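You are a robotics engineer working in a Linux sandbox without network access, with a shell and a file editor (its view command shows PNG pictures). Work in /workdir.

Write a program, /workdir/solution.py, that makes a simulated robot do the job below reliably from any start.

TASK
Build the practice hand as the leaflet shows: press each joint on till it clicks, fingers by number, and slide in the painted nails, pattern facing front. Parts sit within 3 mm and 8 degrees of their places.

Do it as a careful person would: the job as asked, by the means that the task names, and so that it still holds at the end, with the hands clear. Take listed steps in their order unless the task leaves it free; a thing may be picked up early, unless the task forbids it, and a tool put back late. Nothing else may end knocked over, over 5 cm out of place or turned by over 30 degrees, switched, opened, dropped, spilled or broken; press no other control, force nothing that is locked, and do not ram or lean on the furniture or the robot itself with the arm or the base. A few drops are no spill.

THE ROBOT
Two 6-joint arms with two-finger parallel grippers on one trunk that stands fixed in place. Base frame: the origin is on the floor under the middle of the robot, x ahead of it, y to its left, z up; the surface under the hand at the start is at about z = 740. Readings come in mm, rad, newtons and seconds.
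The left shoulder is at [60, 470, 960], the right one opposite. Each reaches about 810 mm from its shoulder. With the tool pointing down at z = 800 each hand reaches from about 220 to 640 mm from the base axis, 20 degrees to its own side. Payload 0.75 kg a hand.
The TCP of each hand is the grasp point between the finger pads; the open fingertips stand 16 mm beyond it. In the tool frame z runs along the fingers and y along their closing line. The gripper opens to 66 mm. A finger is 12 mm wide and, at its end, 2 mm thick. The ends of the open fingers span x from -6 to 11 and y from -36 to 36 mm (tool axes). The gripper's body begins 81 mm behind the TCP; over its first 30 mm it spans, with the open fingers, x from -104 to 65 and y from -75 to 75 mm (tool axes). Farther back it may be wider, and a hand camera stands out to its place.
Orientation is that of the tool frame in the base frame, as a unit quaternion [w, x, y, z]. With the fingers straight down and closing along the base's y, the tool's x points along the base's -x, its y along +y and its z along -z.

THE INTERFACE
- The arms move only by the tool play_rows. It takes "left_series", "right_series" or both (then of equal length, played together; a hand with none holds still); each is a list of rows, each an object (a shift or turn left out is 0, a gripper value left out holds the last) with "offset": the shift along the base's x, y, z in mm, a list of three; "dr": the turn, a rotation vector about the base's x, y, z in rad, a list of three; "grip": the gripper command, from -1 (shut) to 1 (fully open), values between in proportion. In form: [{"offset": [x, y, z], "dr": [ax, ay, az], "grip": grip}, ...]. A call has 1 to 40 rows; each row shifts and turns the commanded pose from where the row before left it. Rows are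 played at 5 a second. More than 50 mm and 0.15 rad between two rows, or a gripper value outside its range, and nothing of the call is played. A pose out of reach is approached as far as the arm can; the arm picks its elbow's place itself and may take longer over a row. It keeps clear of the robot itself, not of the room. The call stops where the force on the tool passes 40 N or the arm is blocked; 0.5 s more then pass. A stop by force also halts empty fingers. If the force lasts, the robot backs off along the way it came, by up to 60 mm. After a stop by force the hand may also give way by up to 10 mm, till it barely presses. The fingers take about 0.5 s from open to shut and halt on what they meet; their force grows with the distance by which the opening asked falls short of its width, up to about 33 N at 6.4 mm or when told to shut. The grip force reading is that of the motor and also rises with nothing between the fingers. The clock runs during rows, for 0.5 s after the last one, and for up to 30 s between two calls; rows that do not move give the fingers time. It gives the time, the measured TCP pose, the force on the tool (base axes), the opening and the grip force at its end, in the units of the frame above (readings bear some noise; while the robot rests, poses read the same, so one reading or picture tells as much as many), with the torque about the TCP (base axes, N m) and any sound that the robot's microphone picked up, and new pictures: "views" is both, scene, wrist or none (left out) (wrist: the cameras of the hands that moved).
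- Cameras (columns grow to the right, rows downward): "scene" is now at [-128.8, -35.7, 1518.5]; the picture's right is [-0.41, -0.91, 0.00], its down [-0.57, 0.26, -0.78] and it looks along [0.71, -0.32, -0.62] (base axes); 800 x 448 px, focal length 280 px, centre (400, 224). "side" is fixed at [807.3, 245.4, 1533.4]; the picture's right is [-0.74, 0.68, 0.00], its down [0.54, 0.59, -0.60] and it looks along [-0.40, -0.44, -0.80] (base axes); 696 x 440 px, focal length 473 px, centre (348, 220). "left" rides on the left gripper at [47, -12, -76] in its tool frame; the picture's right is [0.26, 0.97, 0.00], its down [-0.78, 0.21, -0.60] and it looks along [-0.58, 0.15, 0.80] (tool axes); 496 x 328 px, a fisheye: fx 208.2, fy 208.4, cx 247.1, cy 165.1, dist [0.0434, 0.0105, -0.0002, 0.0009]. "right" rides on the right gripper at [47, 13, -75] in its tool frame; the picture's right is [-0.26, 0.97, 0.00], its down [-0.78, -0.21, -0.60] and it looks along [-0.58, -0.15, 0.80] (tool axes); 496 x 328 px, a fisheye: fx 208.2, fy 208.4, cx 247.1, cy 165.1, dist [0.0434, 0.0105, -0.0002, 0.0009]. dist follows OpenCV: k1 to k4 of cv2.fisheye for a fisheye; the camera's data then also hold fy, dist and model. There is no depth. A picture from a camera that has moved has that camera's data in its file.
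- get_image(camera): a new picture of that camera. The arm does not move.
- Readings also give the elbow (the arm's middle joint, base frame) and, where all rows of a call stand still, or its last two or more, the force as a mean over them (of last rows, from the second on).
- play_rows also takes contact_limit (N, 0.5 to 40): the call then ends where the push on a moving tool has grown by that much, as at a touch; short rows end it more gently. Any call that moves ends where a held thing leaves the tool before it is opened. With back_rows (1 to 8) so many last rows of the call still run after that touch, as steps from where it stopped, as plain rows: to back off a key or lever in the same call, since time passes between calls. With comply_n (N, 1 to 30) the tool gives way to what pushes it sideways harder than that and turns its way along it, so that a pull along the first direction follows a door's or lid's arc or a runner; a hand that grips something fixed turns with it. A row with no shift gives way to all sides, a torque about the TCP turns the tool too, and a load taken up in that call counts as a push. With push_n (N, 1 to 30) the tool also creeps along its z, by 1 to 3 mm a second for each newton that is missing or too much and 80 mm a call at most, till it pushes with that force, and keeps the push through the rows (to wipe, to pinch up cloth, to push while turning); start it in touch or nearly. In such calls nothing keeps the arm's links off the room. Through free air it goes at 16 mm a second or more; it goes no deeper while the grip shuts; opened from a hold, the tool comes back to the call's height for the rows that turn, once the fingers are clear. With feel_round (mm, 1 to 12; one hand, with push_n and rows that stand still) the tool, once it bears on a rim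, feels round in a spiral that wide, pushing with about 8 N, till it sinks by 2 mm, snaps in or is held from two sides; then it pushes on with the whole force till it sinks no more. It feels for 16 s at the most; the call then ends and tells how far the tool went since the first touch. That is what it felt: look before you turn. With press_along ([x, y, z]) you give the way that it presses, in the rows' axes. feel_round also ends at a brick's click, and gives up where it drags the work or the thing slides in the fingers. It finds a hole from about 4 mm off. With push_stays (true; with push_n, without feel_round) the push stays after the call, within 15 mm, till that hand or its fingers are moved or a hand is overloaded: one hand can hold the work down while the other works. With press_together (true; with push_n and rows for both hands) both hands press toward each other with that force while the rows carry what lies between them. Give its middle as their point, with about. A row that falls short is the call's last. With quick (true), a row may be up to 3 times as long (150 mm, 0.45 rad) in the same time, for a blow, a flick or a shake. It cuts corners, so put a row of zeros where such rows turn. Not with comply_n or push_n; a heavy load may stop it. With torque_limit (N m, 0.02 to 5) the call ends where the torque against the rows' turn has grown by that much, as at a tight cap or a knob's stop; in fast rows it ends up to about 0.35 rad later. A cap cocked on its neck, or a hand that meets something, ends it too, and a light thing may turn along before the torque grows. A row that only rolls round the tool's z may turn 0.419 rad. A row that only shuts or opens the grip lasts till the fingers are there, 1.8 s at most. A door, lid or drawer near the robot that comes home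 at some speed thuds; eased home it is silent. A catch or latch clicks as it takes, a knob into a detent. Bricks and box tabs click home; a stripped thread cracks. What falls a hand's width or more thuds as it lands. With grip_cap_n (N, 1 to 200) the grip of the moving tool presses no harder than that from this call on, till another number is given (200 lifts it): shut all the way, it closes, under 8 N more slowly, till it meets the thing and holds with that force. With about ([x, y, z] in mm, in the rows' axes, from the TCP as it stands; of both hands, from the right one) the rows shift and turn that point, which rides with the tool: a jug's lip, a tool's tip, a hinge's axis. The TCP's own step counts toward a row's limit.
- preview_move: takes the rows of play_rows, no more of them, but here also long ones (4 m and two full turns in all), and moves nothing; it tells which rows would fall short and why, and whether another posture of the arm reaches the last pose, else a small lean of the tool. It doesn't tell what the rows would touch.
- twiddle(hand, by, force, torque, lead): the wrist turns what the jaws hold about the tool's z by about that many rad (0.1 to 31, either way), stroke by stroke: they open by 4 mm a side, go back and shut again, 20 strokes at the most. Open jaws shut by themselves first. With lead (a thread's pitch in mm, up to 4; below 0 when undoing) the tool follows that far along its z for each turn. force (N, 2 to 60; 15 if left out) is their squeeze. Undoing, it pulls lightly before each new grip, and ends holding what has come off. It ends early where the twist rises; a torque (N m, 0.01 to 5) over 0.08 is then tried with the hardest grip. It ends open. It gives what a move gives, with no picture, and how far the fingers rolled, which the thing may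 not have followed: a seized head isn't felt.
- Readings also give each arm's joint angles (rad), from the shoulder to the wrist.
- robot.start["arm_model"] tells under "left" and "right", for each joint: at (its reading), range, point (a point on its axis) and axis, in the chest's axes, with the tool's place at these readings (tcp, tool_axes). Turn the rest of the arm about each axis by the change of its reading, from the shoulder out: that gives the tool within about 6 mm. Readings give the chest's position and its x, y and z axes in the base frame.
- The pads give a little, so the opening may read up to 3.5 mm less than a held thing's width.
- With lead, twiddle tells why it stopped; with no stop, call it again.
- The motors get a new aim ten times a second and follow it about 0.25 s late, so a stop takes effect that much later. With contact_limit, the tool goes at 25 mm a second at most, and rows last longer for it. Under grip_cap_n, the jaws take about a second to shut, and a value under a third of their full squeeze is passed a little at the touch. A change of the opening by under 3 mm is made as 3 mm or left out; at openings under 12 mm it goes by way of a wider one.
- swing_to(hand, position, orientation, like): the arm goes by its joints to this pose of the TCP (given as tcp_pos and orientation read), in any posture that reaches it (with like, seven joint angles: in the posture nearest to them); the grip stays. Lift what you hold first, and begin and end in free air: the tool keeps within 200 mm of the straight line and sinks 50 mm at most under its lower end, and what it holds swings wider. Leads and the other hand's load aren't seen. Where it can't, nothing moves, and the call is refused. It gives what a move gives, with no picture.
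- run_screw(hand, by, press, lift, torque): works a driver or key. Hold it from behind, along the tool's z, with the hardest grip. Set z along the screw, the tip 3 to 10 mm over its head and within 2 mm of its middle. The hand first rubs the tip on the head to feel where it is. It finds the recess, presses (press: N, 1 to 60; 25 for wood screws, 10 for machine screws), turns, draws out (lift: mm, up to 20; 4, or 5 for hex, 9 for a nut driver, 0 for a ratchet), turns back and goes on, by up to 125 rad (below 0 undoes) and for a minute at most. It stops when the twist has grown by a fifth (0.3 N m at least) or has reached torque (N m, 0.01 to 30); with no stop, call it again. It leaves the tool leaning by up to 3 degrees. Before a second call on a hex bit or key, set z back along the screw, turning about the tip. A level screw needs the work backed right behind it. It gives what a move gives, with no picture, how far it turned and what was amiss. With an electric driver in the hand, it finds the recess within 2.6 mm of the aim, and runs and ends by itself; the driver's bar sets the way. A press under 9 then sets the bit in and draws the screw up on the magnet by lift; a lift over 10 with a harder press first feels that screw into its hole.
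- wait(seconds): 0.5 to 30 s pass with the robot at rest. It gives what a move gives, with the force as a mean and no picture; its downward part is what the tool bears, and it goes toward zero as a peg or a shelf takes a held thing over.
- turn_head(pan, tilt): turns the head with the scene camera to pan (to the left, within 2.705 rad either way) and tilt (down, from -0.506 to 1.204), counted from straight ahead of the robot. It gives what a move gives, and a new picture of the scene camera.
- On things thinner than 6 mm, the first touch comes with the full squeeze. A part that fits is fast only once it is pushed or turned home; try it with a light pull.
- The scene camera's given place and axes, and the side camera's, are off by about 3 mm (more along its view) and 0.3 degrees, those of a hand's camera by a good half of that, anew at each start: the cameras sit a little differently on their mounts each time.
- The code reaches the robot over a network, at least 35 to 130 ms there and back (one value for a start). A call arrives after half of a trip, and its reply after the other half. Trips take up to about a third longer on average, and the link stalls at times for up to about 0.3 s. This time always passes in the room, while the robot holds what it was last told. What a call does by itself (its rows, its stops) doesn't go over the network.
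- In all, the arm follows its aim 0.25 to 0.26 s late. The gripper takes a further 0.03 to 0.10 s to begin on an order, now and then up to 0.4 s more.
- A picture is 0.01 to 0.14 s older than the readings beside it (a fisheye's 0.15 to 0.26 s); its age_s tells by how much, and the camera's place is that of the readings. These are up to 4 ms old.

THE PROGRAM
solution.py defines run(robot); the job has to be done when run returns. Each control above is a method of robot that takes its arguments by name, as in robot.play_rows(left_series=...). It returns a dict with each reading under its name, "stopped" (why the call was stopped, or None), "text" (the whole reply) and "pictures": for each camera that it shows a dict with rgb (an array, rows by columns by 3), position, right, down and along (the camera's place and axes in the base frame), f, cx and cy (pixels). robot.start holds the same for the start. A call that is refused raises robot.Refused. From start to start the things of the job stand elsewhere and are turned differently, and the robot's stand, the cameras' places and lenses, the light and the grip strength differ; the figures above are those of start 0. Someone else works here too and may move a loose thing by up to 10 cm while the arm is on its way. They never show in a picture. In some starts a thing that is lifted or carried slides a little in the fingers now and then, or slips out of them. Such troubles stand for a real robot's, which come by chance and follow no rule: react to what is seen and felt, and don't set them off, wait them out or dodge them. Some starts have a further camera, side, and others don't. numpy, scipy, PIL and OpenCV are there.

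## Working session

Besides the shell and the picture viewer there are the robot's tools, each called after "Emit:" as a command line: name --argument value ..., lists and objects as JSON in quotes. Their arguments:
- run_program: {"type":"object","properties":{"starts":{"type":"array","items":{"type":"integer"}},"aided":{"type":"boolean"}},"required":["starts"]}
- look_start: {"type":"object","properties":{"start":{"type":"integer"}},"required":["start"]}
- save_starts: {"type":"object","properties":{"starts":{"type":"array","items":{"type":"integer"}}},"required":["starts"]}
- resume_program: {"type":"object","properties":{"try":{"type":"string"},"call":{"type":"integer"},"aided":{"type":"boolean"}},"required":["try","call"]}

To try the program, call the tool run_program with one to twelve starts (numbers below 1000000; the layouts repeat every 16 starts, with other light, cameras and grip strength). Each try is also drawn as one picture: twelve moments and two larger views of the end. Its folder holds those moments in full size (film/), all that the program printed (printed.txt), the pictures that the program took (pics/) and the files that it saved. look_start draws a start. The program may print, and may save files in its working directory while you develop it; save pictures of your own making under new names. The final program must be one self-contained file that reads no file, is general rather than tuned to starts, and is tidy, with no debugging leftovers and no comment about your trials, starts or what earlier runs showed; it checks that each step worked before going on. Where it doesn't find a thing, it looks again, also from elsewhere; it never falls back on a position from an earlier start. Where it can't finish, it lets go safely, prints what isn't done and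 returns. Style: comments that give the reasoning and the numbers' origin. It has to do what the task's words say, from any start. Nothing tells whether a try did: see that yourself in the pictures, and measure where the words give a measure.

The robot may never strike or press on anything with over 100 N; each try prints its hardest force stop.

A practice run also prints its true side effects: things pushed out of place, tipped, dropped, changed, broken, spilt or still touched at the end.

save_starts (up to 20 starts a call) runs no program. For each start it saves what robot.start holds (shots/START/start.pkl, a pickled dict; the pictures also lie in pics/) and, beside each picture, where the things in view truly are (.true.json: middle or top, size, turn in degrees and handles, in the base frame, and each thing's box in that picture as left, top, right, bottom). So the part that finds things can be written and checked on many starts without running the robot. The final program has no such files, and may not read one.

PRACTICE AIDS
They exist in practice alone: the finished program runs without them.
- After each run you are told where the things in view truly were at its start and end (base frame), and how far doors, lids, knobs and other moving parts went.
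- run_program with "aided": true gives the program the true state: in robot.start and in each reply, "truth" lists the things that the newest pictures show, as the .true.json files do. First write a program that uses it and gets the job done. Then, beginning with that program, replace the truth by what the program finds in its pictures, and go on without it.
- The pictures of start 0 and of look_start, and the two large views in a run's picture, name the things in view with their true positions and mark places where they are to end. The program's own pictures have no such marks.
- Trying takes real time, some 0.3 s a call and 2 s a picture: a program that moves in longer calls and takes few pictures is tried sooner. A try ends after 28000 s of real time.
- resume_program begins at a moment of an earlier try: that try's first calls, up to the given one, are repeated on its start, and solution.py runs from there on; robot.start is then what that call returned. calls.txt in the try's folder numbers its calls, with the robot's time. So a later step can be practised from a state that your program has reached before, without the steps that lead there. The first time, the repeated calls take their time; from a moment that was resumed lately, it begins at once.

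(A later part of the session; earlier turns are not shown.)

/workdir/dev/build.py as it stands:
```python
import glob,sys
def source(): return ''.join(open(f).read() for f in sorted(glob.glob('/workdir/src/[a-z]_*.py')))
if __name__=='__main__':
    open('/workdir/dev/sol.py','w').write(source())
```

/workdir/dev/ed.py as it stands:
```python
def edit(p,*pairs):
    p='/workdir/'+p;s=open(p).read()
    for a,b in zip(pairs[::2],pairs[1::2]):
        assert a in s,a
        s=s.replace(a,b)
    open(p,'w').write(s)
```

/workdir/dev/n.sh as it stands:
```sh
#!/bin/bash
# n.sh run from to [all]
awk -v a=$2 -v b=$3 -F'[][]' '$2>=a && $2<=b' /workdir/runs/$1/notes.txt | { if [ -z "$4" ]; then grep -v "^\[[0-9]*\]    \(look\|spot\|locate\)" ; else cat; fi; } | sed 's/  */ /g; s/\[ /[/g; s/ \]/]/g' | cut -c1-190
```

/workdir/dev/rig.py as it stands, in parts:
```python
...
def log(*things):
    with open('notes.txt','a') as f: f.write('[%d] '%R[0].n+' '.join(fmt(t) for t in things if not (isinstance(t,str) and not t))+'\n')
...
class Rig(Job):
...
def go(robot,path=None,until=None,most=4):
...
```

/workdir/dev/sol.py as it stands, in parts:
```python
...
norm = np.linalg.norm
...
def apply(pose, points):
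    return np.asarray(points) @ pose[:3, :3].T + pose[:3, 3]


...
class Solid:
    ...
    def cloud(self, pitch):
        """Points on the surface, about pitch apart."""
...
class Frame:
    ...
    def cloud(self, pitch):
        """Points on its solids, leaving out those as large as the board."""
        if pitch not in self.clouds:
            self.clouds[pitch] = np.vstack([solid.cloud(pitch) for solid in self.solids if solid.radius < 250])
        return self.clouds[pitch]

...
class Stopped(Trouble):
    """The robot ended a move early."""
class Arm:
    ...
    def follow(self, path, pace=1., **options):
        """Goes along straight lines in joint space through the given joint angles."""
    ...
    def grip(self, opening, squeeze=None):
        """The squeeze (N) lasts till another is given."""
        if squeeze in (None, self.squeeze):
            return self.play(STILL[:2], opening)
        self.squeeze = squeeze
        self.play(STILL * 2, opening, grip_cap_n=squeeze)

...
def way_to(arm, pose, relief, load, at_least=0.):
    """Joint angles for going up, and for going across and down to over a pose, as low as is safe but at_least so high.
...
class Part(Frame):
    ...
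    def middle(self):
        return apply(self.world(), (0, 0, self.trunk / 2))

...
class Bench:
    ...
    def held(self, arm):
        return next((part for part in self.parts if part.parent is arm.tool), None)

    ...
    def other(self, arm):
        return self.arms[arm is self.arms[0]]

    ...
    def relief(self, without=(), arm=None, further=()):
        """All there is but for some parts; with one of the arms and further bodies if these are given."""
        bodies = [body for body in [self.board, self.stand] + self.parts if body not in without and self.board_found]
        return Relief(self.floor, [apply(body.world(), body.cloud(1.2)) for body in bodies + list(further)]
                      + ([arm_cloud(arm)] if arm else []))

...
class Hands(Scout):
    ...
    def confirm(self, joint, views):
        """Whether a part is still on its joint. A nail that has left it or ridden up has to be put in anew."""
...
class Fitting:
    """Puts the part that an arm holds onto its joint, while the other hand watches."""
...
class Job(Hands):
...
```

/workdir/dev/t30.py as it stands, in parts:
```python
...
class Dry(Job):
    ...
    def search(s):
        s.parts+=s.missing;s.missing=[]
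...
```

```bash
cd /workdir && cat >> dev/rig.py <<'E'
def dropping(numbers):
    "opens the jaws part way along the first carry of these nails"
    todo=dict(numbers)
    def go_(s,arm,pose,at_least=0.):
        p=s.held(arm)
        if p and p.kind=='nail' and p.number in todo:
            u=todo.pop(p.number);up,across=way_to(arm,pose,s.relief([p],s.other(arm)),apply(p.pose,p.cloud(4)),at_least)
            Q=np.array([arm.q]+up+across);run=np.r_[0,np.cumsum(norm(np.diff(Q,axis=0),axis=1))];k=np.searchsorted(run,u*run[-1])
            arm.follow(list(Q[1:k])+[np.array([np.interp(u*run[-1],run,c) for c in Q.T])]);arm.grip(30);log('DROPPED',p.name,p.middle());raise Stopped('dropped on purpose')
        return Job.go(s,arm,pose,at_least)
    Rig.go=go_
E
cat > solution.py <<'E'
import sys; sys.path.insert(0,'/workdir/dev')
from rig import go,dropping
def run(robot):
    dropping({1:.55,4:.75,5:.3})
    go(robot,most=6)
E
python dev/build.py; cd dev; timeout 550 python t30.py +4 0 6 2>&1 | tail -12 | cut -c1-200
```

```text
    for a in sys.argv[1:]: dry(abs(int(a)),a[0]=='+')
                           ~~~^^^^^^^^^^^^^^^^^^^^^^^
  File "/workdir/dev/t30.py", line 51, in dry
    w.build()
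    ~~~~~~~^^
  File "/workdir/dev/sol.py", line 2444, in build
    if not self.attempt(self.advance, joint):
           ~~~~~~~~~~~~^^^^^^^^^^^^^^^^^^^^^
  File "/workdir/dev/sol.py", line 2432, in attempt
    except (Trouble, self.robot.Refused) as trouble:
                     ^^^^^^^^^^^^^^^^^^
AttributeError: 'Kin' object has no attribute 'Refused'
```

```bash
cd /workdir && cat dev/t30.py
```

```text
"""kinematic dry run of the planner on the true layouts"""
from t17 import *
import io,contextlib
class Kin:
    def __init__(s,st):
        s.start=pickle.load(open(f'/workdir/shots/{st}/start.pkl','rb'));s.r={k:v for k,v in s.start.items() if k!='pictures'};s.n=0;s.rows=0;s.hold=18;s.minspare=9
        s.M={h:forward(h,np.delete(s.r[h+'_joint angles'],2)) for h in SIDE}
    def play_rows(s,views=None,**kw):
        (k,rows),=kw.items();h=k.split('_')[0];M=s.M[h];s.n+=1;s.rows+=len(rows)
        reach=lambda M:norm((M[:3,3]-shoulder(h))[:2])
        for r in rows:
            six=np.r_[r.get('offset',[0,0,0]),r.get('dr',[0,0,0])]
            assert norm(six[:3])<=50 and norm(six[3:])<=.15,six
            N=stepped(M,six);N[2,3]-=.038*(reach(N)-reach(M));M=N
            if 'grip' in r: s.r[h+'_gripper_width']=33*(r['grip']+1) or s.hold
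            s.minspare=min(s.minspare,spare(inverse(h,M)))
        s.M[h]=M;q=inverse(h,M);x,y,z,w=Rotation.from_matrix(M[:3,:3]).as_quat()
        s.r.update({h+'_tcp_pos':M[:3,3].copy(),h+'_orientation':[w,x,y,z],h+'_joint angles':np.insert(q,2,0),'text':'','stopped':None});return dict(s.r)
class Dry(Job):
    def look(s,*a): pass
    def view(s,*a): pass
    def sight(s,*a): pass
    def check_loose(s,*a): pass
    def look_for(s,part,arm): s.robot.hold=18 if part.round else None
    def locate_load(s,*a): return True
    def search(s):
        s.parts+=s.missing;s.missing=[]
    def pick(s,part,plan):
        c,arm,g=plan.first_grasp();s.robot.hold=g['width'][0];s.look_for=lambda *a:0
        s.txt.append('| %s@%d,%d %.1f %s %s%s'%(part.name,*part.middle()[:2],c,arm.hand[0],describe(part.world()@g['pose'][0]),'*'*int(g['makeshift'][0]>0)));super().pick(part,plan)
    def checkpoint(s,j):
        t=' '.join(s.txt)
        if t and (s.loud or t.count('|')>2 or '*' in t or 'blocker' in t or 'early' in t or 'nail' in t): print('  ',t,'%.0fs'%(time.time()-s.t))
        s.txt=[];s.t=time.time()
def press(s):
    s.arm.glide(s.joint.world()@inv(s.part.pose));s.hands.txt.append('> '+('' if s.joint.final else 'station%d '%s.joint.number)+describe(s.arm.tool.pose));return True
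Fitting.press=press;Fitting.look=lambda *a:0
sol.BAND[:]=1e-5
def dry(st,loud=False,change=None):
    r=Kin(st);w=Dry(r);w.txt=[];w.loud=loud;w.t=t=time.time()
    sol.note=lambda *a:w.txt.append(str(a)) if a[0] in('early','blocker') or loud and a[0]=='watch' else 0
    w.board.pose=shift(543,-98 if st==0 else -48,748)@turn(Z,rad(-90));w.board_found=True;w.parts=true_parts(st);w.missing=[]
    for k in range(5-sum(p.kind=='tip' for p in w.parts)):
        p=Part('tip');p.pose=shift(511+30*k,-372,750)@turn(Z,rad(59))@turn(X,rad(90))@shift(z=-18);w.parts.append(p)
    for n,c in zip((4,3,1,5,2),RACK_SLOTS):
        if not any(p.name=='nail %d'%n for p in w.parts): p=Part('nail',n);p.pose=w.board.pose@shift(*c);w.parts.append(p)
    if change: change(w)
    w.clutter=np.where((PL[:,0]>555)&(PL[:,1]<-405),810,740.);w.lay_floor();print('== start',st,len(w.parts))
    try:
        for a in w.arms: w.park(a)
        w.build()
    except Trouble as e: print('GIVE UP',e)
    w.checkpoint(0);w.finish();print('   calls',r.n,'rows',r.rows,'spare %.2f'%r.minspare,'%.0fs'%(time.time()-t))
if __name__=='__main__':
    for a in sys.argv[1:]: dry(abs(int(a)),a[0]=='+')
```

```bash
cd /workdir && python - <<'E'
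import sys;sys.path.insert(0,'dev')
from ed import edit
edit('dev/t30.py',"class Kin:\n","class Kin:\n    class Refused(Exception): pass\n","views=None,**kw","views=None,grip_cap_n=None,**kw","    def search(s):","    def confirm(s,*a): return True\n    def search(s):","Fitting.press=press;","Fitting.press=press;Fitting.clicked=lambda s:False;")
E
cd dev; timeout 550 python t30.py 4 2>&1 | tail -12 | cut -c1-200
```

```text
== start 4 17
   | tip@510,-371 5.3 r az149 t15H | tip@390,-60 2.8 r az90 t45 | tip@390,-60 0.3 r az0 t45 > az90 t45 6s
   | tip@573,-209 6.5 r az-40 t10H* | tip@345,-60 4.0 r az90 t53 | tip@345,-160 1.3 r az134 t52 > az90 t52 6s
   | tip@677,-247 7.3 r az13 t30* | tip@390,-60 3.3 r az90 t45 | tip@390,-60 0.8 r az0 t45 > az89 t45 6s
   | nail 1@605,-238 6.4 r az90 t52 > station2 az89 t52 | nail 1@538,-9 0.9 l az-90 t60 > az-90 t60 1s
   | nail 2@605,-318 5.1 r az90 t30 > station0 az90 t30 | nail 2@605,-238 1.7 r az90 t52 > az89 t52 1s
   | nail 4@605,-158 1.1 r az90 t45 > az89 t45 0s
   | nail 3@605,-198 1.5 r az90 t52 > az90 t52 0s
   | nail 5@605,-278 0.5 r az90 t37 > az89 t37 0s
The hand is built.
   calls 609 rows 4554 spare 0.02 41s
```

Emit:
run_program --starts '[21,22]' --aided true

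```text
start 21: the program ran to its end; ended at 2885 s after 1533 calls; force stops 4, the hardest at 42 N; side effects: ct bin was pushed out of place; picture: runs/050_start21/film.png
truly, at the start (base frame, mm): wrist cuff middle [477.0, 77.0, 759.0], turned 119.0 degrees; painted nail middle [605.0, -278.0, 769.0], turned -90.0 degrees; practice palm middle [588.0, 138.0, 795.0], turned -90.0 degrees; practice thumb middle [409.0, -309.0, 748.0], turned 82.0 degrees; practice fingertip middle [633.0, -223.0, 757.0], turned -10.0 degrees; practice finger middle [475.0, -158.0, 774.0], turned -90.0 degrees; practice fingertip middle [572.0, -202.0, 757.0], turned -49.0 degrees; practice finger middle [475.0, -318.0, 779.0], turned -90.0 degrees; practice fingertip middle [538.0, -238.0, 766.0], turned -90.0 degrees; practice finger middle [475.0, -198.0, 776.0], turned -90.0 degrees; practice fingertip middle [513.0, -378.0, 749.0], turned -39.0 degrees; practice finger middle [475.0, -238.0, 770.0], turned -90.0 degrees; practice fingertip middle [553.0, -342.0, 757.0], turned 106.0 degrees; practice stand middle [543.0, -48.0, 778.0], turned -90.0 degrees; practice work board middle [543.0, -48.0, 753.0], turned -90.0 degrees
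truly, at the end (base frame, mm): wrist cuff middle [547.0, -33.0, 777.0], turned -95.0 degrees; painted nail middle [555.0, -111.0, 749.0], turned 108.0 degrees; painted nail middle [601.0, -310.0, 769.0], turned -91.0 degrees; painted nail middle [601.0, -270.0, 769.0], turned -91.0 degrees; practice palm middle [549.0, -17.0, 835.0], turned -95.0 degrees; practice thumb middle [554.0, 40.0, 859.0], turned -94.0 degrees; practice fingertip middle [554.0, 40.0, 888.0], turned -95.0 degrees; practice finger middle [551.0, 6.0, 900.0], turned -93.0 degrees; practice fingertip middle [550.0, 6.0, 936.0], turned -96.0 degrees; practice finger middle [548.0, -20.0, 904.0], turned -94.0 degrees; practice fingertip middle [548.0, -20.0, 945.0], turned -96.0 degrees; practice finger middle [546.0, -45.0, 902.0], turned -97.0 degrees; practice fingertip middle [546.0, -45.0, 940.0], turned -97.0 degrees; practice finger middle [544.0, -70.0, 895.0], turned -96.0 degrees; practice fingertip middle [544.0, -70.0, 927.0], turned -96.0 degrees; practice work board middle [542.0, -39.0, 753.0], turned -91.0 degrees
Trouble: the finger 2 is not in the jaws as it was
Trouble: the finger 4 lies askew in the jaws
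Trouble: the finger 5 is not in the jaws as it was
Trouble: the tip is not in the jaws as it was
Trouble: the tip is not in the jaws as it was
Trouble: the tip is not in the jaws as it was
Trouble: the right hand was stopped: stopped in row 7 (right hand): the force on the tool passed its limit at 41 N (the readings are from after the stop); the commanded pose is now the measured one
Trouble: the right hand was stopped: stopped in row 10 (right hand): the held thing left the tool; the commanded pose is now the measured one
Trouble: the tip is not where it was
Trouble: dropped on purpose
Trouble: the jaws missed the nail 1
Trouble: the nail 1 was not found
Trouble: the nail 1 was not found
Trouble: the nail 1 was not found
Trouble: the nail 1 was not found
stopped early
calls 1533 real 3191 s cpu 175

start 22: the program ran to its end; ended at 2584 s after 1290 calls; force stops 0; side effects: none; picture: runs/050_start22/film.png
truly, at the start (base frame, mm): wrist cuff middle [476.0, 83.0, 759.0], turned 138.0 degrees; painted nail middle [605.0, -238.0, 769.0], turned -90.0 degrees; painted nail middle [605.0, -318.0, 769.0], turned -90.0 degrees; painted nail middle [605.0, -198.0, 769.0], turned -90.0 degrees; painted nail middle [605.0, -158.0, 769.0], turned -90.0 degrees; painted nail middle [605.0, -278.0, 769.0], turned -90.0 degrees; practice palm middle [588.0, 138.0, 795.0], turned -90.0 degrees; practice thumb middle [398.0, -291.0, 748.0], turned -13.0 degrees; practice fingertip middle [629.0, -181.0, 757.0], turned -15.0 degrees; practice finger middle [475.0, -158.0, 774.0], turned -90.0 degrees; practice fingertip middle [459.0, -47.0, 757.0], turned 97.0 degrees; practice finger middle [475.0, -318.0, 779.0], turned -90.0 degrees; practice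 fingertip middle [518.0, -130.0, 757.0], turned 180.0 degrees; practice finger middle [475.0, -198.0, 776.0], turned -90.0 degrees; practice fingertip middle [636.0, -271.0, 757.0], turned -141.0 degrees; practice finger middle [475.0, -238.0, 770.0], turned -90.0 degrees
truly, at the end (base frame, mm): wrist cuff middle [543.0, -48.0, 777.0], turned -89.0 degrees; painted nail middle [401.0, 34.0, 741.0], turned 79.0 degrees; painted nail middle [539.0, -10.0, 951.0], turned -89.0 degrees; painted nail middle [605.0, -199.0, 769.0], turned -90.0 degrees; painted nail middle [638.0, -74.0, 749.0], turned -97.0 degrees; painted nail middle [605.0, -279.0, 769.0], turned -90.0 degrees; practice palm middle [543.0, -32.0, 835.0], turned -90.0 degrees; practice thumb middle [543.0, 25.0, 859.0], turned -87.0 degrees; practice fingertip middle [543.0, 25.0, 887.0], turned -84.0 degrees; practice finger middle [543.0, -10.0, 900.0], turned -89.0 degrees; practice fingertip middle [543.0, -10.0, 936.0], turned -91.0 degrees; practice finger middle [543.0, -35.0, 904.0], turned -89.0 degrees; practice fingertip middle [543.0, -35.0, 945.0], turned -90.0 degrees; practice finger middle [543.0, -61.0, 902.0], turned -90.0 degrees; practice fingertip middle [543.0, -61.0, 940.0], turned -92.0 degrees; practice finger middle [543.0, -86.0, 895.0], turned -92.0 degrees
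Trouble: the tip is not where it was
Trouble: the right hand was stopped: out of reach
Trouble: the tip lies askew in the jaws
Trouble: the right hand was stopped: out of reach
Trouble: dropped on purpose
Trouble: the jaws missed the nail 1
Trouble: the left hand was stopped: stopped in row 4 (left hand): the held thing left the tool; the commanded pose is now the measured one
Trouble: the jaws missed the nail 1
Trouble: dropped on purpose
Trouble: no grasp reaches the nail 4
Trouble: no grasp reaches the nail 4
Trouble: no grasp reaches the nail 4
Trouble: no grasp reaches the nail 4
Trouble: no grasp reaches the nail 4
stopped early
calls 1290 real 2855 s cpu 151
```

```bash
cd /workdir; dev/n.sh 050_start21 0 1200 | grep -v "\] to \|\] miss\|\] bear\|\] seat\|\] watch\|\] check\|in hand\|gripped" | cut -c1-150
```

```text
[36] found cuff [474.5 80.4 758.8]
[36] found palm [585.9 125.9 790.3]
[36] found tip [569.7 -200.3 756.8] lying
[36] found tip [631.3 -220.8 757.] lying
[36] found tip [550.6 -339.2 757.4] lying
[36] found tip [510.2 -375.5 749.5] lying
[36] found tip [536. -236. 765.9]
[36] found finger 2 [472.7 -156. 769.7]
[36] found finger 1 [402.3 -306.1 749.6] lying
[36] found finger 3 [472.7 -316.1 774.4]
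[36] found finger 4 [472.7 -196. 771.8]
[36] found finger 5 [472.7 -236.1 765.4]
[36] ===== cuff t=54
[36] cuff [474.5 80.4 758.8] left 3.6 az-60 t15 [-1.3 0. 21.6]
[50] put [0.2 -0.9 -0.3 -0.4 -0. -0.1] [-3.9 5.9 1.2] at [390. 40. 750.8] az15 t15
[52] cuff [390. 40. 750.8] right 1.1 az14 t37 [2. -0. 21.5]
[95] on cuff [0.8 0.2 1.7 1.8 0. -0.8]
[98] ===== palm t=223
[98] palm [585.9 125.9 790.3] left 3.2 az-89 t45 [-0.4 0. 73.3]
[114] put [0.6 -1.3 -1.4 -0.5 -1.1 0.2] [0.7 -0.4 0.1] at [390. -60. 782.6] az-90 t44
[116] palm [390. -60. 782.6] right 0.6 az89 t45 [0.4 -0. 73.3]
[156] TEXT ['heard: snap'] None
[157] on palm [0. -0.4 0.1 0.3 0.3 -1.2] click
[160] ===== finger 1 t=337
[160] finger 1 [402.3 -306.1 749.6] right 5.3 az-51 t3 [0. 11. 17.5]
[175] put [0.6 0.6 -0.6 0.6 -0.2 -0.2] [2.4 2.9 7.3] at [345. -60. 748.9] az-152 t3 lying
[177] finger 1 [345. -60. 748.9] left 2.8 az-105 t45 [0. 10.3 25.3]
[192] put [0.6 -1.9 -0.4 -0.5 -0.2 1.2] [2.7 -0.8 4.2] at [390. 40. 753.9] az-122 t46H
[194] finger 1 [390. 40. 753.9] left 0.3 az-15 t45 [-1. -0.3 20.]
[232] TEXT ['heard: snap'] None
[233] on finger 1 [0.2 0.1 0.7 -0.3 0.2 -1.2] click
[236] ===== finger 2 t=493
[236] finger 2 [472.7 -156. 769.7] right 1.5 az0 t52 [-0. -1.8 27.8]
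[254] TROUBLE the finger 2 is not in the jaws as it was
[256] ===== finger 2 t=533
[284] TEXT ['heard: snap'] None
[285] on finger 2 [-0.8 -0.3 0.9 0.3 0.8 0.1] click
[288] ===== finger 3 t=586
[288] finger 3 [472.7 -316.1 774.4] right 0.3 az74 t45 [1. -0.3 20.]
[324] TEXT ['heard: snap'] None
[325] on finger 3 [-0.1 -0.1 0.8 0.4 0. -0.7] click
[328] ===== finger 4 t=660
[328] finger 4 [472.7 -196. 771.8] right 0.7 az89 t45 [1.1 -0. 20.]
[344] TROUBLE the finger 4 lies askew in the jaws
[346] ===== finger 4 t=698
[352] put [1.5 0.3 0.7 -0.4 0.2 -0.6] [-1.6 -4.8 3.1] at [390. -60. 763.8] az0 t34
[354] finger 4 [390. -60. 763.8] right 0.1 az-15 t37 [0.2 -0.1 20.1]
[387] TEXT ['heard: snap'] None
[388] on finger 4 [-0.7 0.2 0.4 0.3 0.2 -0.7] click
[391] ===== finger 5 t=788
[391] finger 5 [472.7 -236.1 765.4] right 0.1 az74 t37 [0.2 -0.1 20.1]
[410] TROUBLE the finger 5 is not in the jaws as it was
[412] ===== finger 5 t=830
[418] put [0.8 1. 2.4 0. -0.4 -0.] [-0.2 2.5 6.5] at [390. -60. 757.3] az-11 t29
[420] finger 5 [390. -60. 757.3] right 0.1 az-15 t37 [0.2 -0.1 20.1]
[459] TEXT ['stopped in row 3 (right hand): the force on the tool passed its limit at 40 N (the readings are from after the stop); the commanded pose 
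[461] again [-0.5 -0.3 -0.5 0.6 -1.9 0.7]
[470] TEXT ['heard: snap', 'stopped in row 6 (right hand): the force on the tool passed its limit at 42 N (the readings are from after the stop); the 
[470] on finger 5 [-0.1 0.2 0.4 -0.2 1. -0.6] click
[473] ===== tip 1 t=940
[473] tip [569.7 -200.3 756.8] right 5.8 az42 t30H [0. 7.8 22.5]
[488] put [0.3 0.2 0.6 -0.2 0.3 -0.4] [-3.2 -4.3 4.] at [345. 40. 757.6] az102 t59
[490] tip [345. 40. 757.6] left 2.3 az-150 t37 [-0.2 -0.1 20.1]
[520] held up [0.2 0.2 22.8] [-0.2 0.2 0. 2.1 1.2 1.]
[522] REFUSED 2.0
[528] put [0.6 -0.7 0.4 -0.5 -0.1 1.1] [-0.3 -0.9 3.3] at [390. -60. 757.6] az-89 t38
[530] ===== tip 1 t=1056
[530] tip [631.3 -220.8 757.] right 11.1 az-10 t20 [2.8 13.4 17.7] makeshift
[533] replan 3.4 6.6 [-0.6 1.1 0.1 -0.2 1.4 -0.5]
[533] tip [630.4 -219.7 757.2] right 11.6 az38 t16Hs [-2. 11.9 20.3] makeshift
[535] replan 3.7 inf [-0.4 -1.7 -1. 1. -5. 1.6]
[535] tip [631.1 -221.1 756.5] right 11.0 az-9 t20 [3.6 13.2 17.3] makeshift
[552] put [0.9 1.5 0.9 0.8 -0.7 -0.4] [1.7 1.3 5.1] at [345. 40. 748.8] az116 t20 lying
[554] tip [345. 40. 748.8] left 3.6 az-150 t38H [0. 6.5 23.5]
[569] put [0. -0.1 -0.7 0.5 0.4 -0.6] [-3.9 3.2 3.4] at [390. 40. 757.6] az-87 t51
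[571] tip [390. 40. 757.6] left 1.0 az0 t45 [-1.1 0. 20.]
[614] held up [0.5 0.3 7.6] [-0.3 0.5 0. 2.8 -0.3 3.5]
[651] TEXT ['stopped in row 3 (left hand): the force on the tool passed its limit at 40 N (the readings are from after the stop); the commanded pose i
[652] stand? [38. 15. 13. 10. 3. 2. 1. 3.] [41. 17. 149. 56. 23. 38. 44. 50.]
[653] again [2.8 -5.8 -2.7 -20.6 3.1 -1.4]
[658] TEXT ['heard: snap'] None
[659] on tip 1 [-4.5 6.7 0.7 -0.7 -0.2 0.4] click
[662] ===== tip 5 t=1333
[662] tip [550.6 -339.2 757.4] right 5.3 az163 t3H [0. 11. 17.5]
[677] put [1.5 0.9 2.5 0.1 -0.3 -0.] [-4.9 -6.1 5.9] at [390. -160. 748.8] az-130 t1 lying
[679] tip [390. -160. 748.8] right 2.8 az90 t45 [0. 10.3 19.3]
[693] put [3. -0.3 1.9 0.4 -0.3 -0.8] [0.8 -1.2 6.5] at [390. -160. 757.6] az73 t46H
[695] tip [390. -160. 757.6] right 0.3 az-15 t45 [1.1 -0. 20.]
[738] TEXT ['heard: snap'] None
[739] on tip 5 [-0.3 -0.1 0.6 0.4 0.1 0.1] click
[742] ===== tip 2 t=1496
[742] tip [390. -60. 757.6] right 1.6 az75 t52 [1.8 -0. 19.8]
[761] TROUBLE the tip is not in the jaws as it was
[763] ===== tip 2 t=1539
[770] TROUBLE the tip is not in the jaws as it was
[772] ===== tip 2 t=1558
[778] put [-0.4 0.5 1.2 0.1 0.2 0.4] [-4.2 -3.3 4.2] at [390. -60. 757.6] az90 t48
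[780] tip [390. -60. 757.6] right 1.6 az89 t52 [1.8 -0. 19.8]
[795] TROUBLE the tip is not in the jaws as it was
[797] ===== tip 2 t=1610
[826] TEXT ['heard: snap'] None
[827] on tip 2 [-0.6 0.3 0.1 1. 1.2 -3.6] click
[830] ===== tip 4 t=1667
[830] tip [510.2 -375.5 749.5] right 3.3 az55 t50 [0. 10.3 19.3]
[834] TEXT ['stopped in row 7 (right hand): the force on the tool passed its limit at 41 N (the readings are from after the stop); the commanded pose 
[834] TROUBLE the right hand was stopped: stopped in row 7 (right hand): the force on the tool passed its limit at 41 N (the readings are from after t
[836] ===== tip 4 t=1685
[836] tip [508.6 -378.3 749.2] right 3.3 az53 t43H [0. 6.5 23.5]
[839] TEXT ['stopped in row 10 (right hand): the held thing left the tool; the commanded pose is now the measured one'] stopped in row 10 (right hand)
[839] TROUBLE the right hand was stopped: stopped in row 10 (right hand): the held thing left the tool; the commanded pose is now the measured one
[841] ===== tip 4 t=1701
[841] tip [508.1 -373.1 752.7] right 4.8 az42 t47 [0. 9.4 20.7]
[843] replan 0.1 inf [-2.5 11.4 3.7 -6.3 9.6 -16.3]
[843] tip [504.3 -362.9 756.2] right 5.6 az30 t21H [0. 6.5 23.5]
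[845] gone tip [504.3 -362.9 756.2]
[845] TROUBLE the tip is not where it was
[847] ===== tip 4 t=1723
[855] found tip [434. -346.5 747.] lying
[855] tip [434. -346.5 747.] right 6.6 az-71 t0 [-7.4 10.6 24.4] makeshift
[857] replan 0.0 3.0 [-0.2 0.9 -1.3 -4.2 -2.1 -0.3]
[857] tip [434.2 -346.5 746.1] right 6.6 az-85 t0 [-6.6 10.9 23.8] makeshift
[859] replan 0.0 inf [1.3 5.4 1.5 -25.7 12.1 -0.1]
[859] tip [433. -346.5 748.6] right 6.4 az-9 t10 [0. 13.5 27.8] makeshift
[861] replan 0.1 inf [0.2 4.6 -3.4 -20.9 -1.8 -0.7]
[861] tip [433.6 -346.9 747.] right 6.6 az-83 t0 [3.6 12.3 24.3] makeshift
[875] put [-1.3 -0.7 -2.1 0.6 -0.6 -0.] [1.3 1.9 3.] at [390. -60. 748.8] az136 t7H lying
[877] tip [390. -60. 748.8] right 3.6 az-14 t38H [1.7 6.3 23.5]
[891] put [1.5 0.4 0.4 0.9 -0.8 -0.] [0.3 -1.9 3.9] at [390. -60. 757.6] az90 t51
[893] tip [390. -60. 757.6] right 0.8 az14 t45 [1.1 -0. 20.]
[895] stand? [91. 33. 38. 0. 1. 1. 11. 2. 6. 4. 6.] [164. 61. 156. 27. 24. 26. 38. 30. 35. 41. 34.]
[932] held up [-1.3 -0.7 7.7] [0.6 -1.4 0. -1.9 1.1 1.4]
[954] held up [-0.4 0. 7.4] [-0.1 -0.4 0. -3.7 -2.4 0.4]
[962] TEXT ['heard: snap'] None
[963] on tip 4 [0. -0.3 -1.7 -3.2 2.8 -0.6] click
[966] ===== tip 3 t=1947
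[966] tip [536. -236. 765.9] right 1.7 az89 t45 [1.1 -0. 26.]
[1002] TEXT ['heard: snap'] None
[1003] on tip 3 [0.3 0.2 0.4 1.3 1.5 -1.] click
[1006] ===== nail 1 t=2017
[1006] nail 1 [602.7 -235.9 769.] right 7.4 az90 t52 [5.7 -0. 40.9]
[1018] TEXT ['heard: thud'] None
[1018] DROPPED nail 1 [588.4 -103.8 950.3]
[1018] TROUBLE dropped on purpose
[1020] ===== nail 1 t=2045
[1028] found nail 1 [553.3 -113.6 751.5] lying
[1036] examine 4.0 0.34 0.33 0.53 0.51
[1036] nail 1 [552.2 -113.9 752.] right 13.4 az21 t32 [0. -17.7 29.4]
[1055] TROUBLE the jaws missed the nail 1
[1057] ===== nail 1 t=2121
[1174] TROUBLE the nail 1 was not found
[1176] ===== nail 1 t=2312
```

View /workdir/runs/050_start21/film.png

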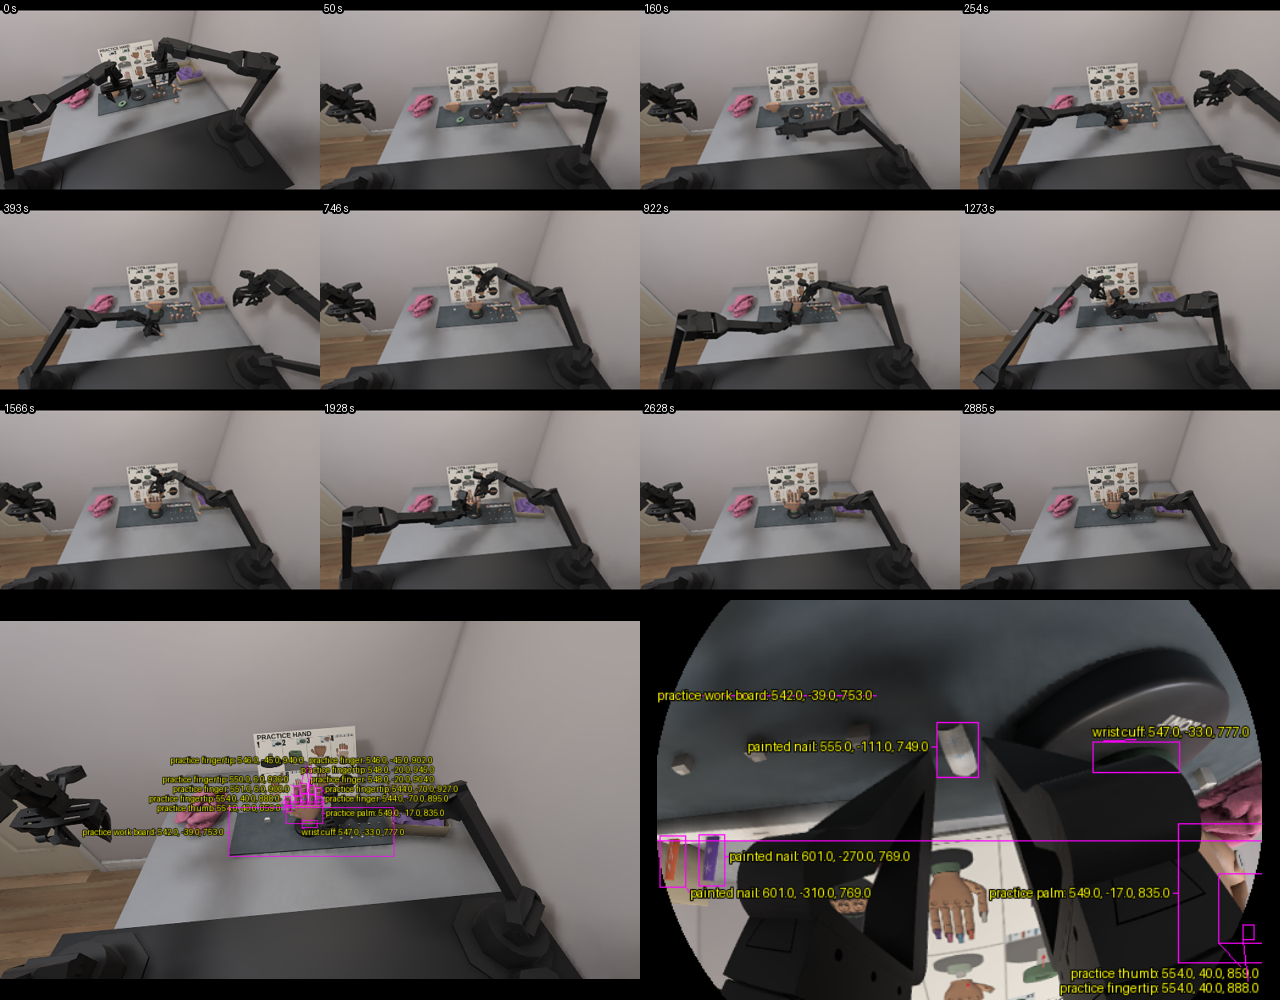

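```bash
cd /workdir; wc -l src/*.py; cat solution.py; cat dev/rig.py; cat dev/n.sh; ls runs | tail -8
```

```text
   147 src/a_math.py
   227 src/b_shapes.py
   256 src/c_vision.py
   273 src/d_arm.py
   130 src/e_clearance.py
   276 src/f_parts.py
   283 src/g_finding.py
   193 src/h_bench.py
   181 src/i_scout.py
   333 src/j_hands.py
   181 src/k_job.py
  2480 total
import sys; sys.path.insert(0,'/workdir/dev')
from rig import go,dropping
def run(robot):
    dropping({1:.55,4:.75,5:.3})
    go(robot,most=6)
from dbg import *
import sol,traceback
KIND={'cuff':'cuff','palm':'palm','fingertip':'tip','finger':'finger','thumb':'finger','nail':'nail'}
def fmt(t):
    if isinstance(t,str): return t
    return str(np.round(np.array(t,float)*([1,1,1,57.3,57.3,57.3] if np.size(t)==6 else 1),1))
def log(*things):
    with open('notes.txt','a') as f: f.write('[%d] '%R[0].n+' '.join(fmt(t) for t in things if not (isinstance(t,str) and not t))+'\n')
R=[None];sol.note=log
class Quiet(Spy):
    def __getattr__(s,k):
        if k.startswith('__'): raise AttributeError(k)
        def f(**kw):
            r=getattr(s._r,k)(**kw);s.n+=1
            ex=[l[:170] for l in r['text'].split('\n') if l and not l.startswith(('left_','right_','time_s','chest','head','left joints','right joints','truth','stops so far','pictures','taken'))]
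            if ex or r.get('stopped'): log('TEXT',str(ex),str(r.get('stopped'))[:40])
            if r.get('truth'): s.truth=r['truth']
            with open('calls.pkl','ab') as g: pickle.dump((s.n,k,kw,{a:b for a,b in r.items() if a not in('pictures','text')}),g)
            return r
        return f
def bname(s,b): return getattr(b,'name','board' if b is s.board else 'stand' if b is s.stand else 'jaw%d'%(1 if b.solids[0].middle[1]>0 else -1))
class Rig(Job):
    def view(s,arm):
        v=super().view(arm);v.file='pics/%03d_%s.png'%(s.robot.n,arm.hand);return v
    def trace(s,tag,V,fitted):
        with open('trace.pkl','ab') as f:
            pickle.dump((s.robot.n,tag,[(getattr(v,'file',None),v.frame.world(),[(bname(s,b),b.world(),b in fitted) for b in v.bodies]) for v in V]),f)
    def seen(s,arm,view,fit,before):
        V=view if isinstance(view,list) else [view];s.trace('look',V,fit.bodies)
        log('   look',arm.hand[0],' '.join('%s %d/%d'%(bname(s,b).replace(' ','')[:7],h,t) for b,h,t in zip(fit.bodies,fit.hits,fit.tried) if t>5),step_between(before,arm.tool.pose),'stand',untwist(s.stand.pose)[[0,1,5]]*[1,1,57.3])
    def located(s,views,part,fits,fit,before):
        s.trace('locate',views,[part])
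        log('   locate',part.name,'%d/%d'%(fit.hits.sum(),fit.tried.sum()),'' if fit.share()>=FOUND else 'FAILED',untwist(inv(before)@part.pose),str([int(f[0]) for f in fits]) if fits[1:] else '')
    def checkpoint(s,joint):
        r=s.robot;s.call=r.n;log('=====',joint.name,'t=%d'%s.arms[0].reply['time_s'])
        bodies=s.parts+s.missing;G=[p.grasps for p in bodies];f=s.floor
        for a in s.arms+[s]: a.robot=None
        for p in bodies: p.grasps=None;p.clouds={}
        s.floor=None;s.board.clouds={};s.stand.clouds={}
        pickle.dump(s,open('s%04d.pkl'%r.n,'wb'));s.floor=f
        for a in s.arms+[s]: a.robot=r
        for p,g in zip(bodies,G): p.grasps=g
def told(s,spot,J): log('   spot',spot,', '.join('%s %d %.2f'%(p.name,m,sh) for m,sh,M,p in J[:3]))
Search.told=told
def load_state(path):
    s=pickle.load(open('/workdir/runs/'+path,'rb'))
    for p in s.parts+s.missing:
        q=Part(p.kind,p.number);p.grasps,p.shapes,p.solids,p.length=q.grasps,q.shapes,q.solids,q.length
        for k,v in vars(q).items(): vars(p).setdefault(k,v)
        if vars(p).pop('fixed',False): p.home=p.pose
    for j in s.joints+s.stations: vars(j).setdefault('misses',0)
    vars(s).setdefault('undone',[])
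    for p in s.parts+s.missing:
        if p.grasp is not None and 'pinch' not in p.grasp.dtype.names:
            g=np.zeros(1,GRASP)
            for k in p.grasp.dtype.names: g[k]=p.grasp[k]
            p.grasp=g
    for a in s.arms: vars(a).setdefault('squeeze',200)
    for a in s.arms:
        for f in [a.tool,a.camera]+a.jaws+[s.board,s.stand]: vars(f).setdefault('home',None)
    s.lay_floor();return s
def resume(robot,path):
    robot=R[0]=Quiet(robot);s=load_state(path);robot.n=s.call
    for a in s.arms+[s]: a.robot=robot
    for a in s.arms: a.take(robot.start)
    return s
def go(robot,path=None,until=None,most=4):
    t=time.time()
    if path: job=resume(robot,path)
    else: R[0]=Quiet(robot);job=Rig(R[0])
    class Done(Exception): pass
    cp=Rig.checkpoint;count={}
    def checkpoint(s,j):
        cp(s,j);count[j.name]=count.get(j.name,0)+1
        if j.name==until or count[j.name]>most: raise Done
    Rig.checkpoint=checkpoint
    try:
        if path: job.survey=lambda:None;Rig.survey=lambda s:None;del job.survey
        job.attempt(job.work);job.finish()
    except Done: print('stopped early')
    except Exception: print(traceback.format_exc()[-900:])
    print('calls',R[0].n,'real %d s'%(time.time()-t),'cpu %d'%time.process_time())
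def dropping(numbers):
    "opens the jaws part way along the first carry of these nails"
    todo=dict(numbers)
    def go_(s,arm,pose,at_least=0.):
        p=s.held(arm)
        if p and p.kind=='nail' and p.number in todo:
            u=todo.pop(p.number);up,across=way_to(arm,pose,s.relief([p],s.other(arm)),apply(p.pose,p.cloud(4)),at_least)
            Q=np.array([arm.q]+up+across);run=np.r_[0,np.cumsum(norm(np.diff(Q,axis=0),axis=1))];k=np.searchsorted(run,u*run[-1])
            arm.follow(list(Q[1:k])+[np.array([np.interp(u*run[-1],run,c) for c in Q.T])]);arm.grip(30);log('DROPPED',p.name,p.middle());raise Stopped('dropped on purpose')
        return Job.go(s,arm,pose,at_least)
    Rig.go=go_
#!/bin/bash
# n.sh run from to [all]
awk -v a=$2 -v b=$3 -F'[][]' '$2>=a && $2<=b' /workdir/runs/$1/notes.txt | { if [ -z "$4" ]; then grep -v "^\[[0-9]*\]    \(look\|spot\|locate\)" ; else cat; fi; } | sed 's/  */ /g; s/\[ /[/g; s/ \]/]/g' | cut -c1-190
045_start23
045_start24
046_start24
047_start24
048_start24
049_start24
050_start21
050_start22
```

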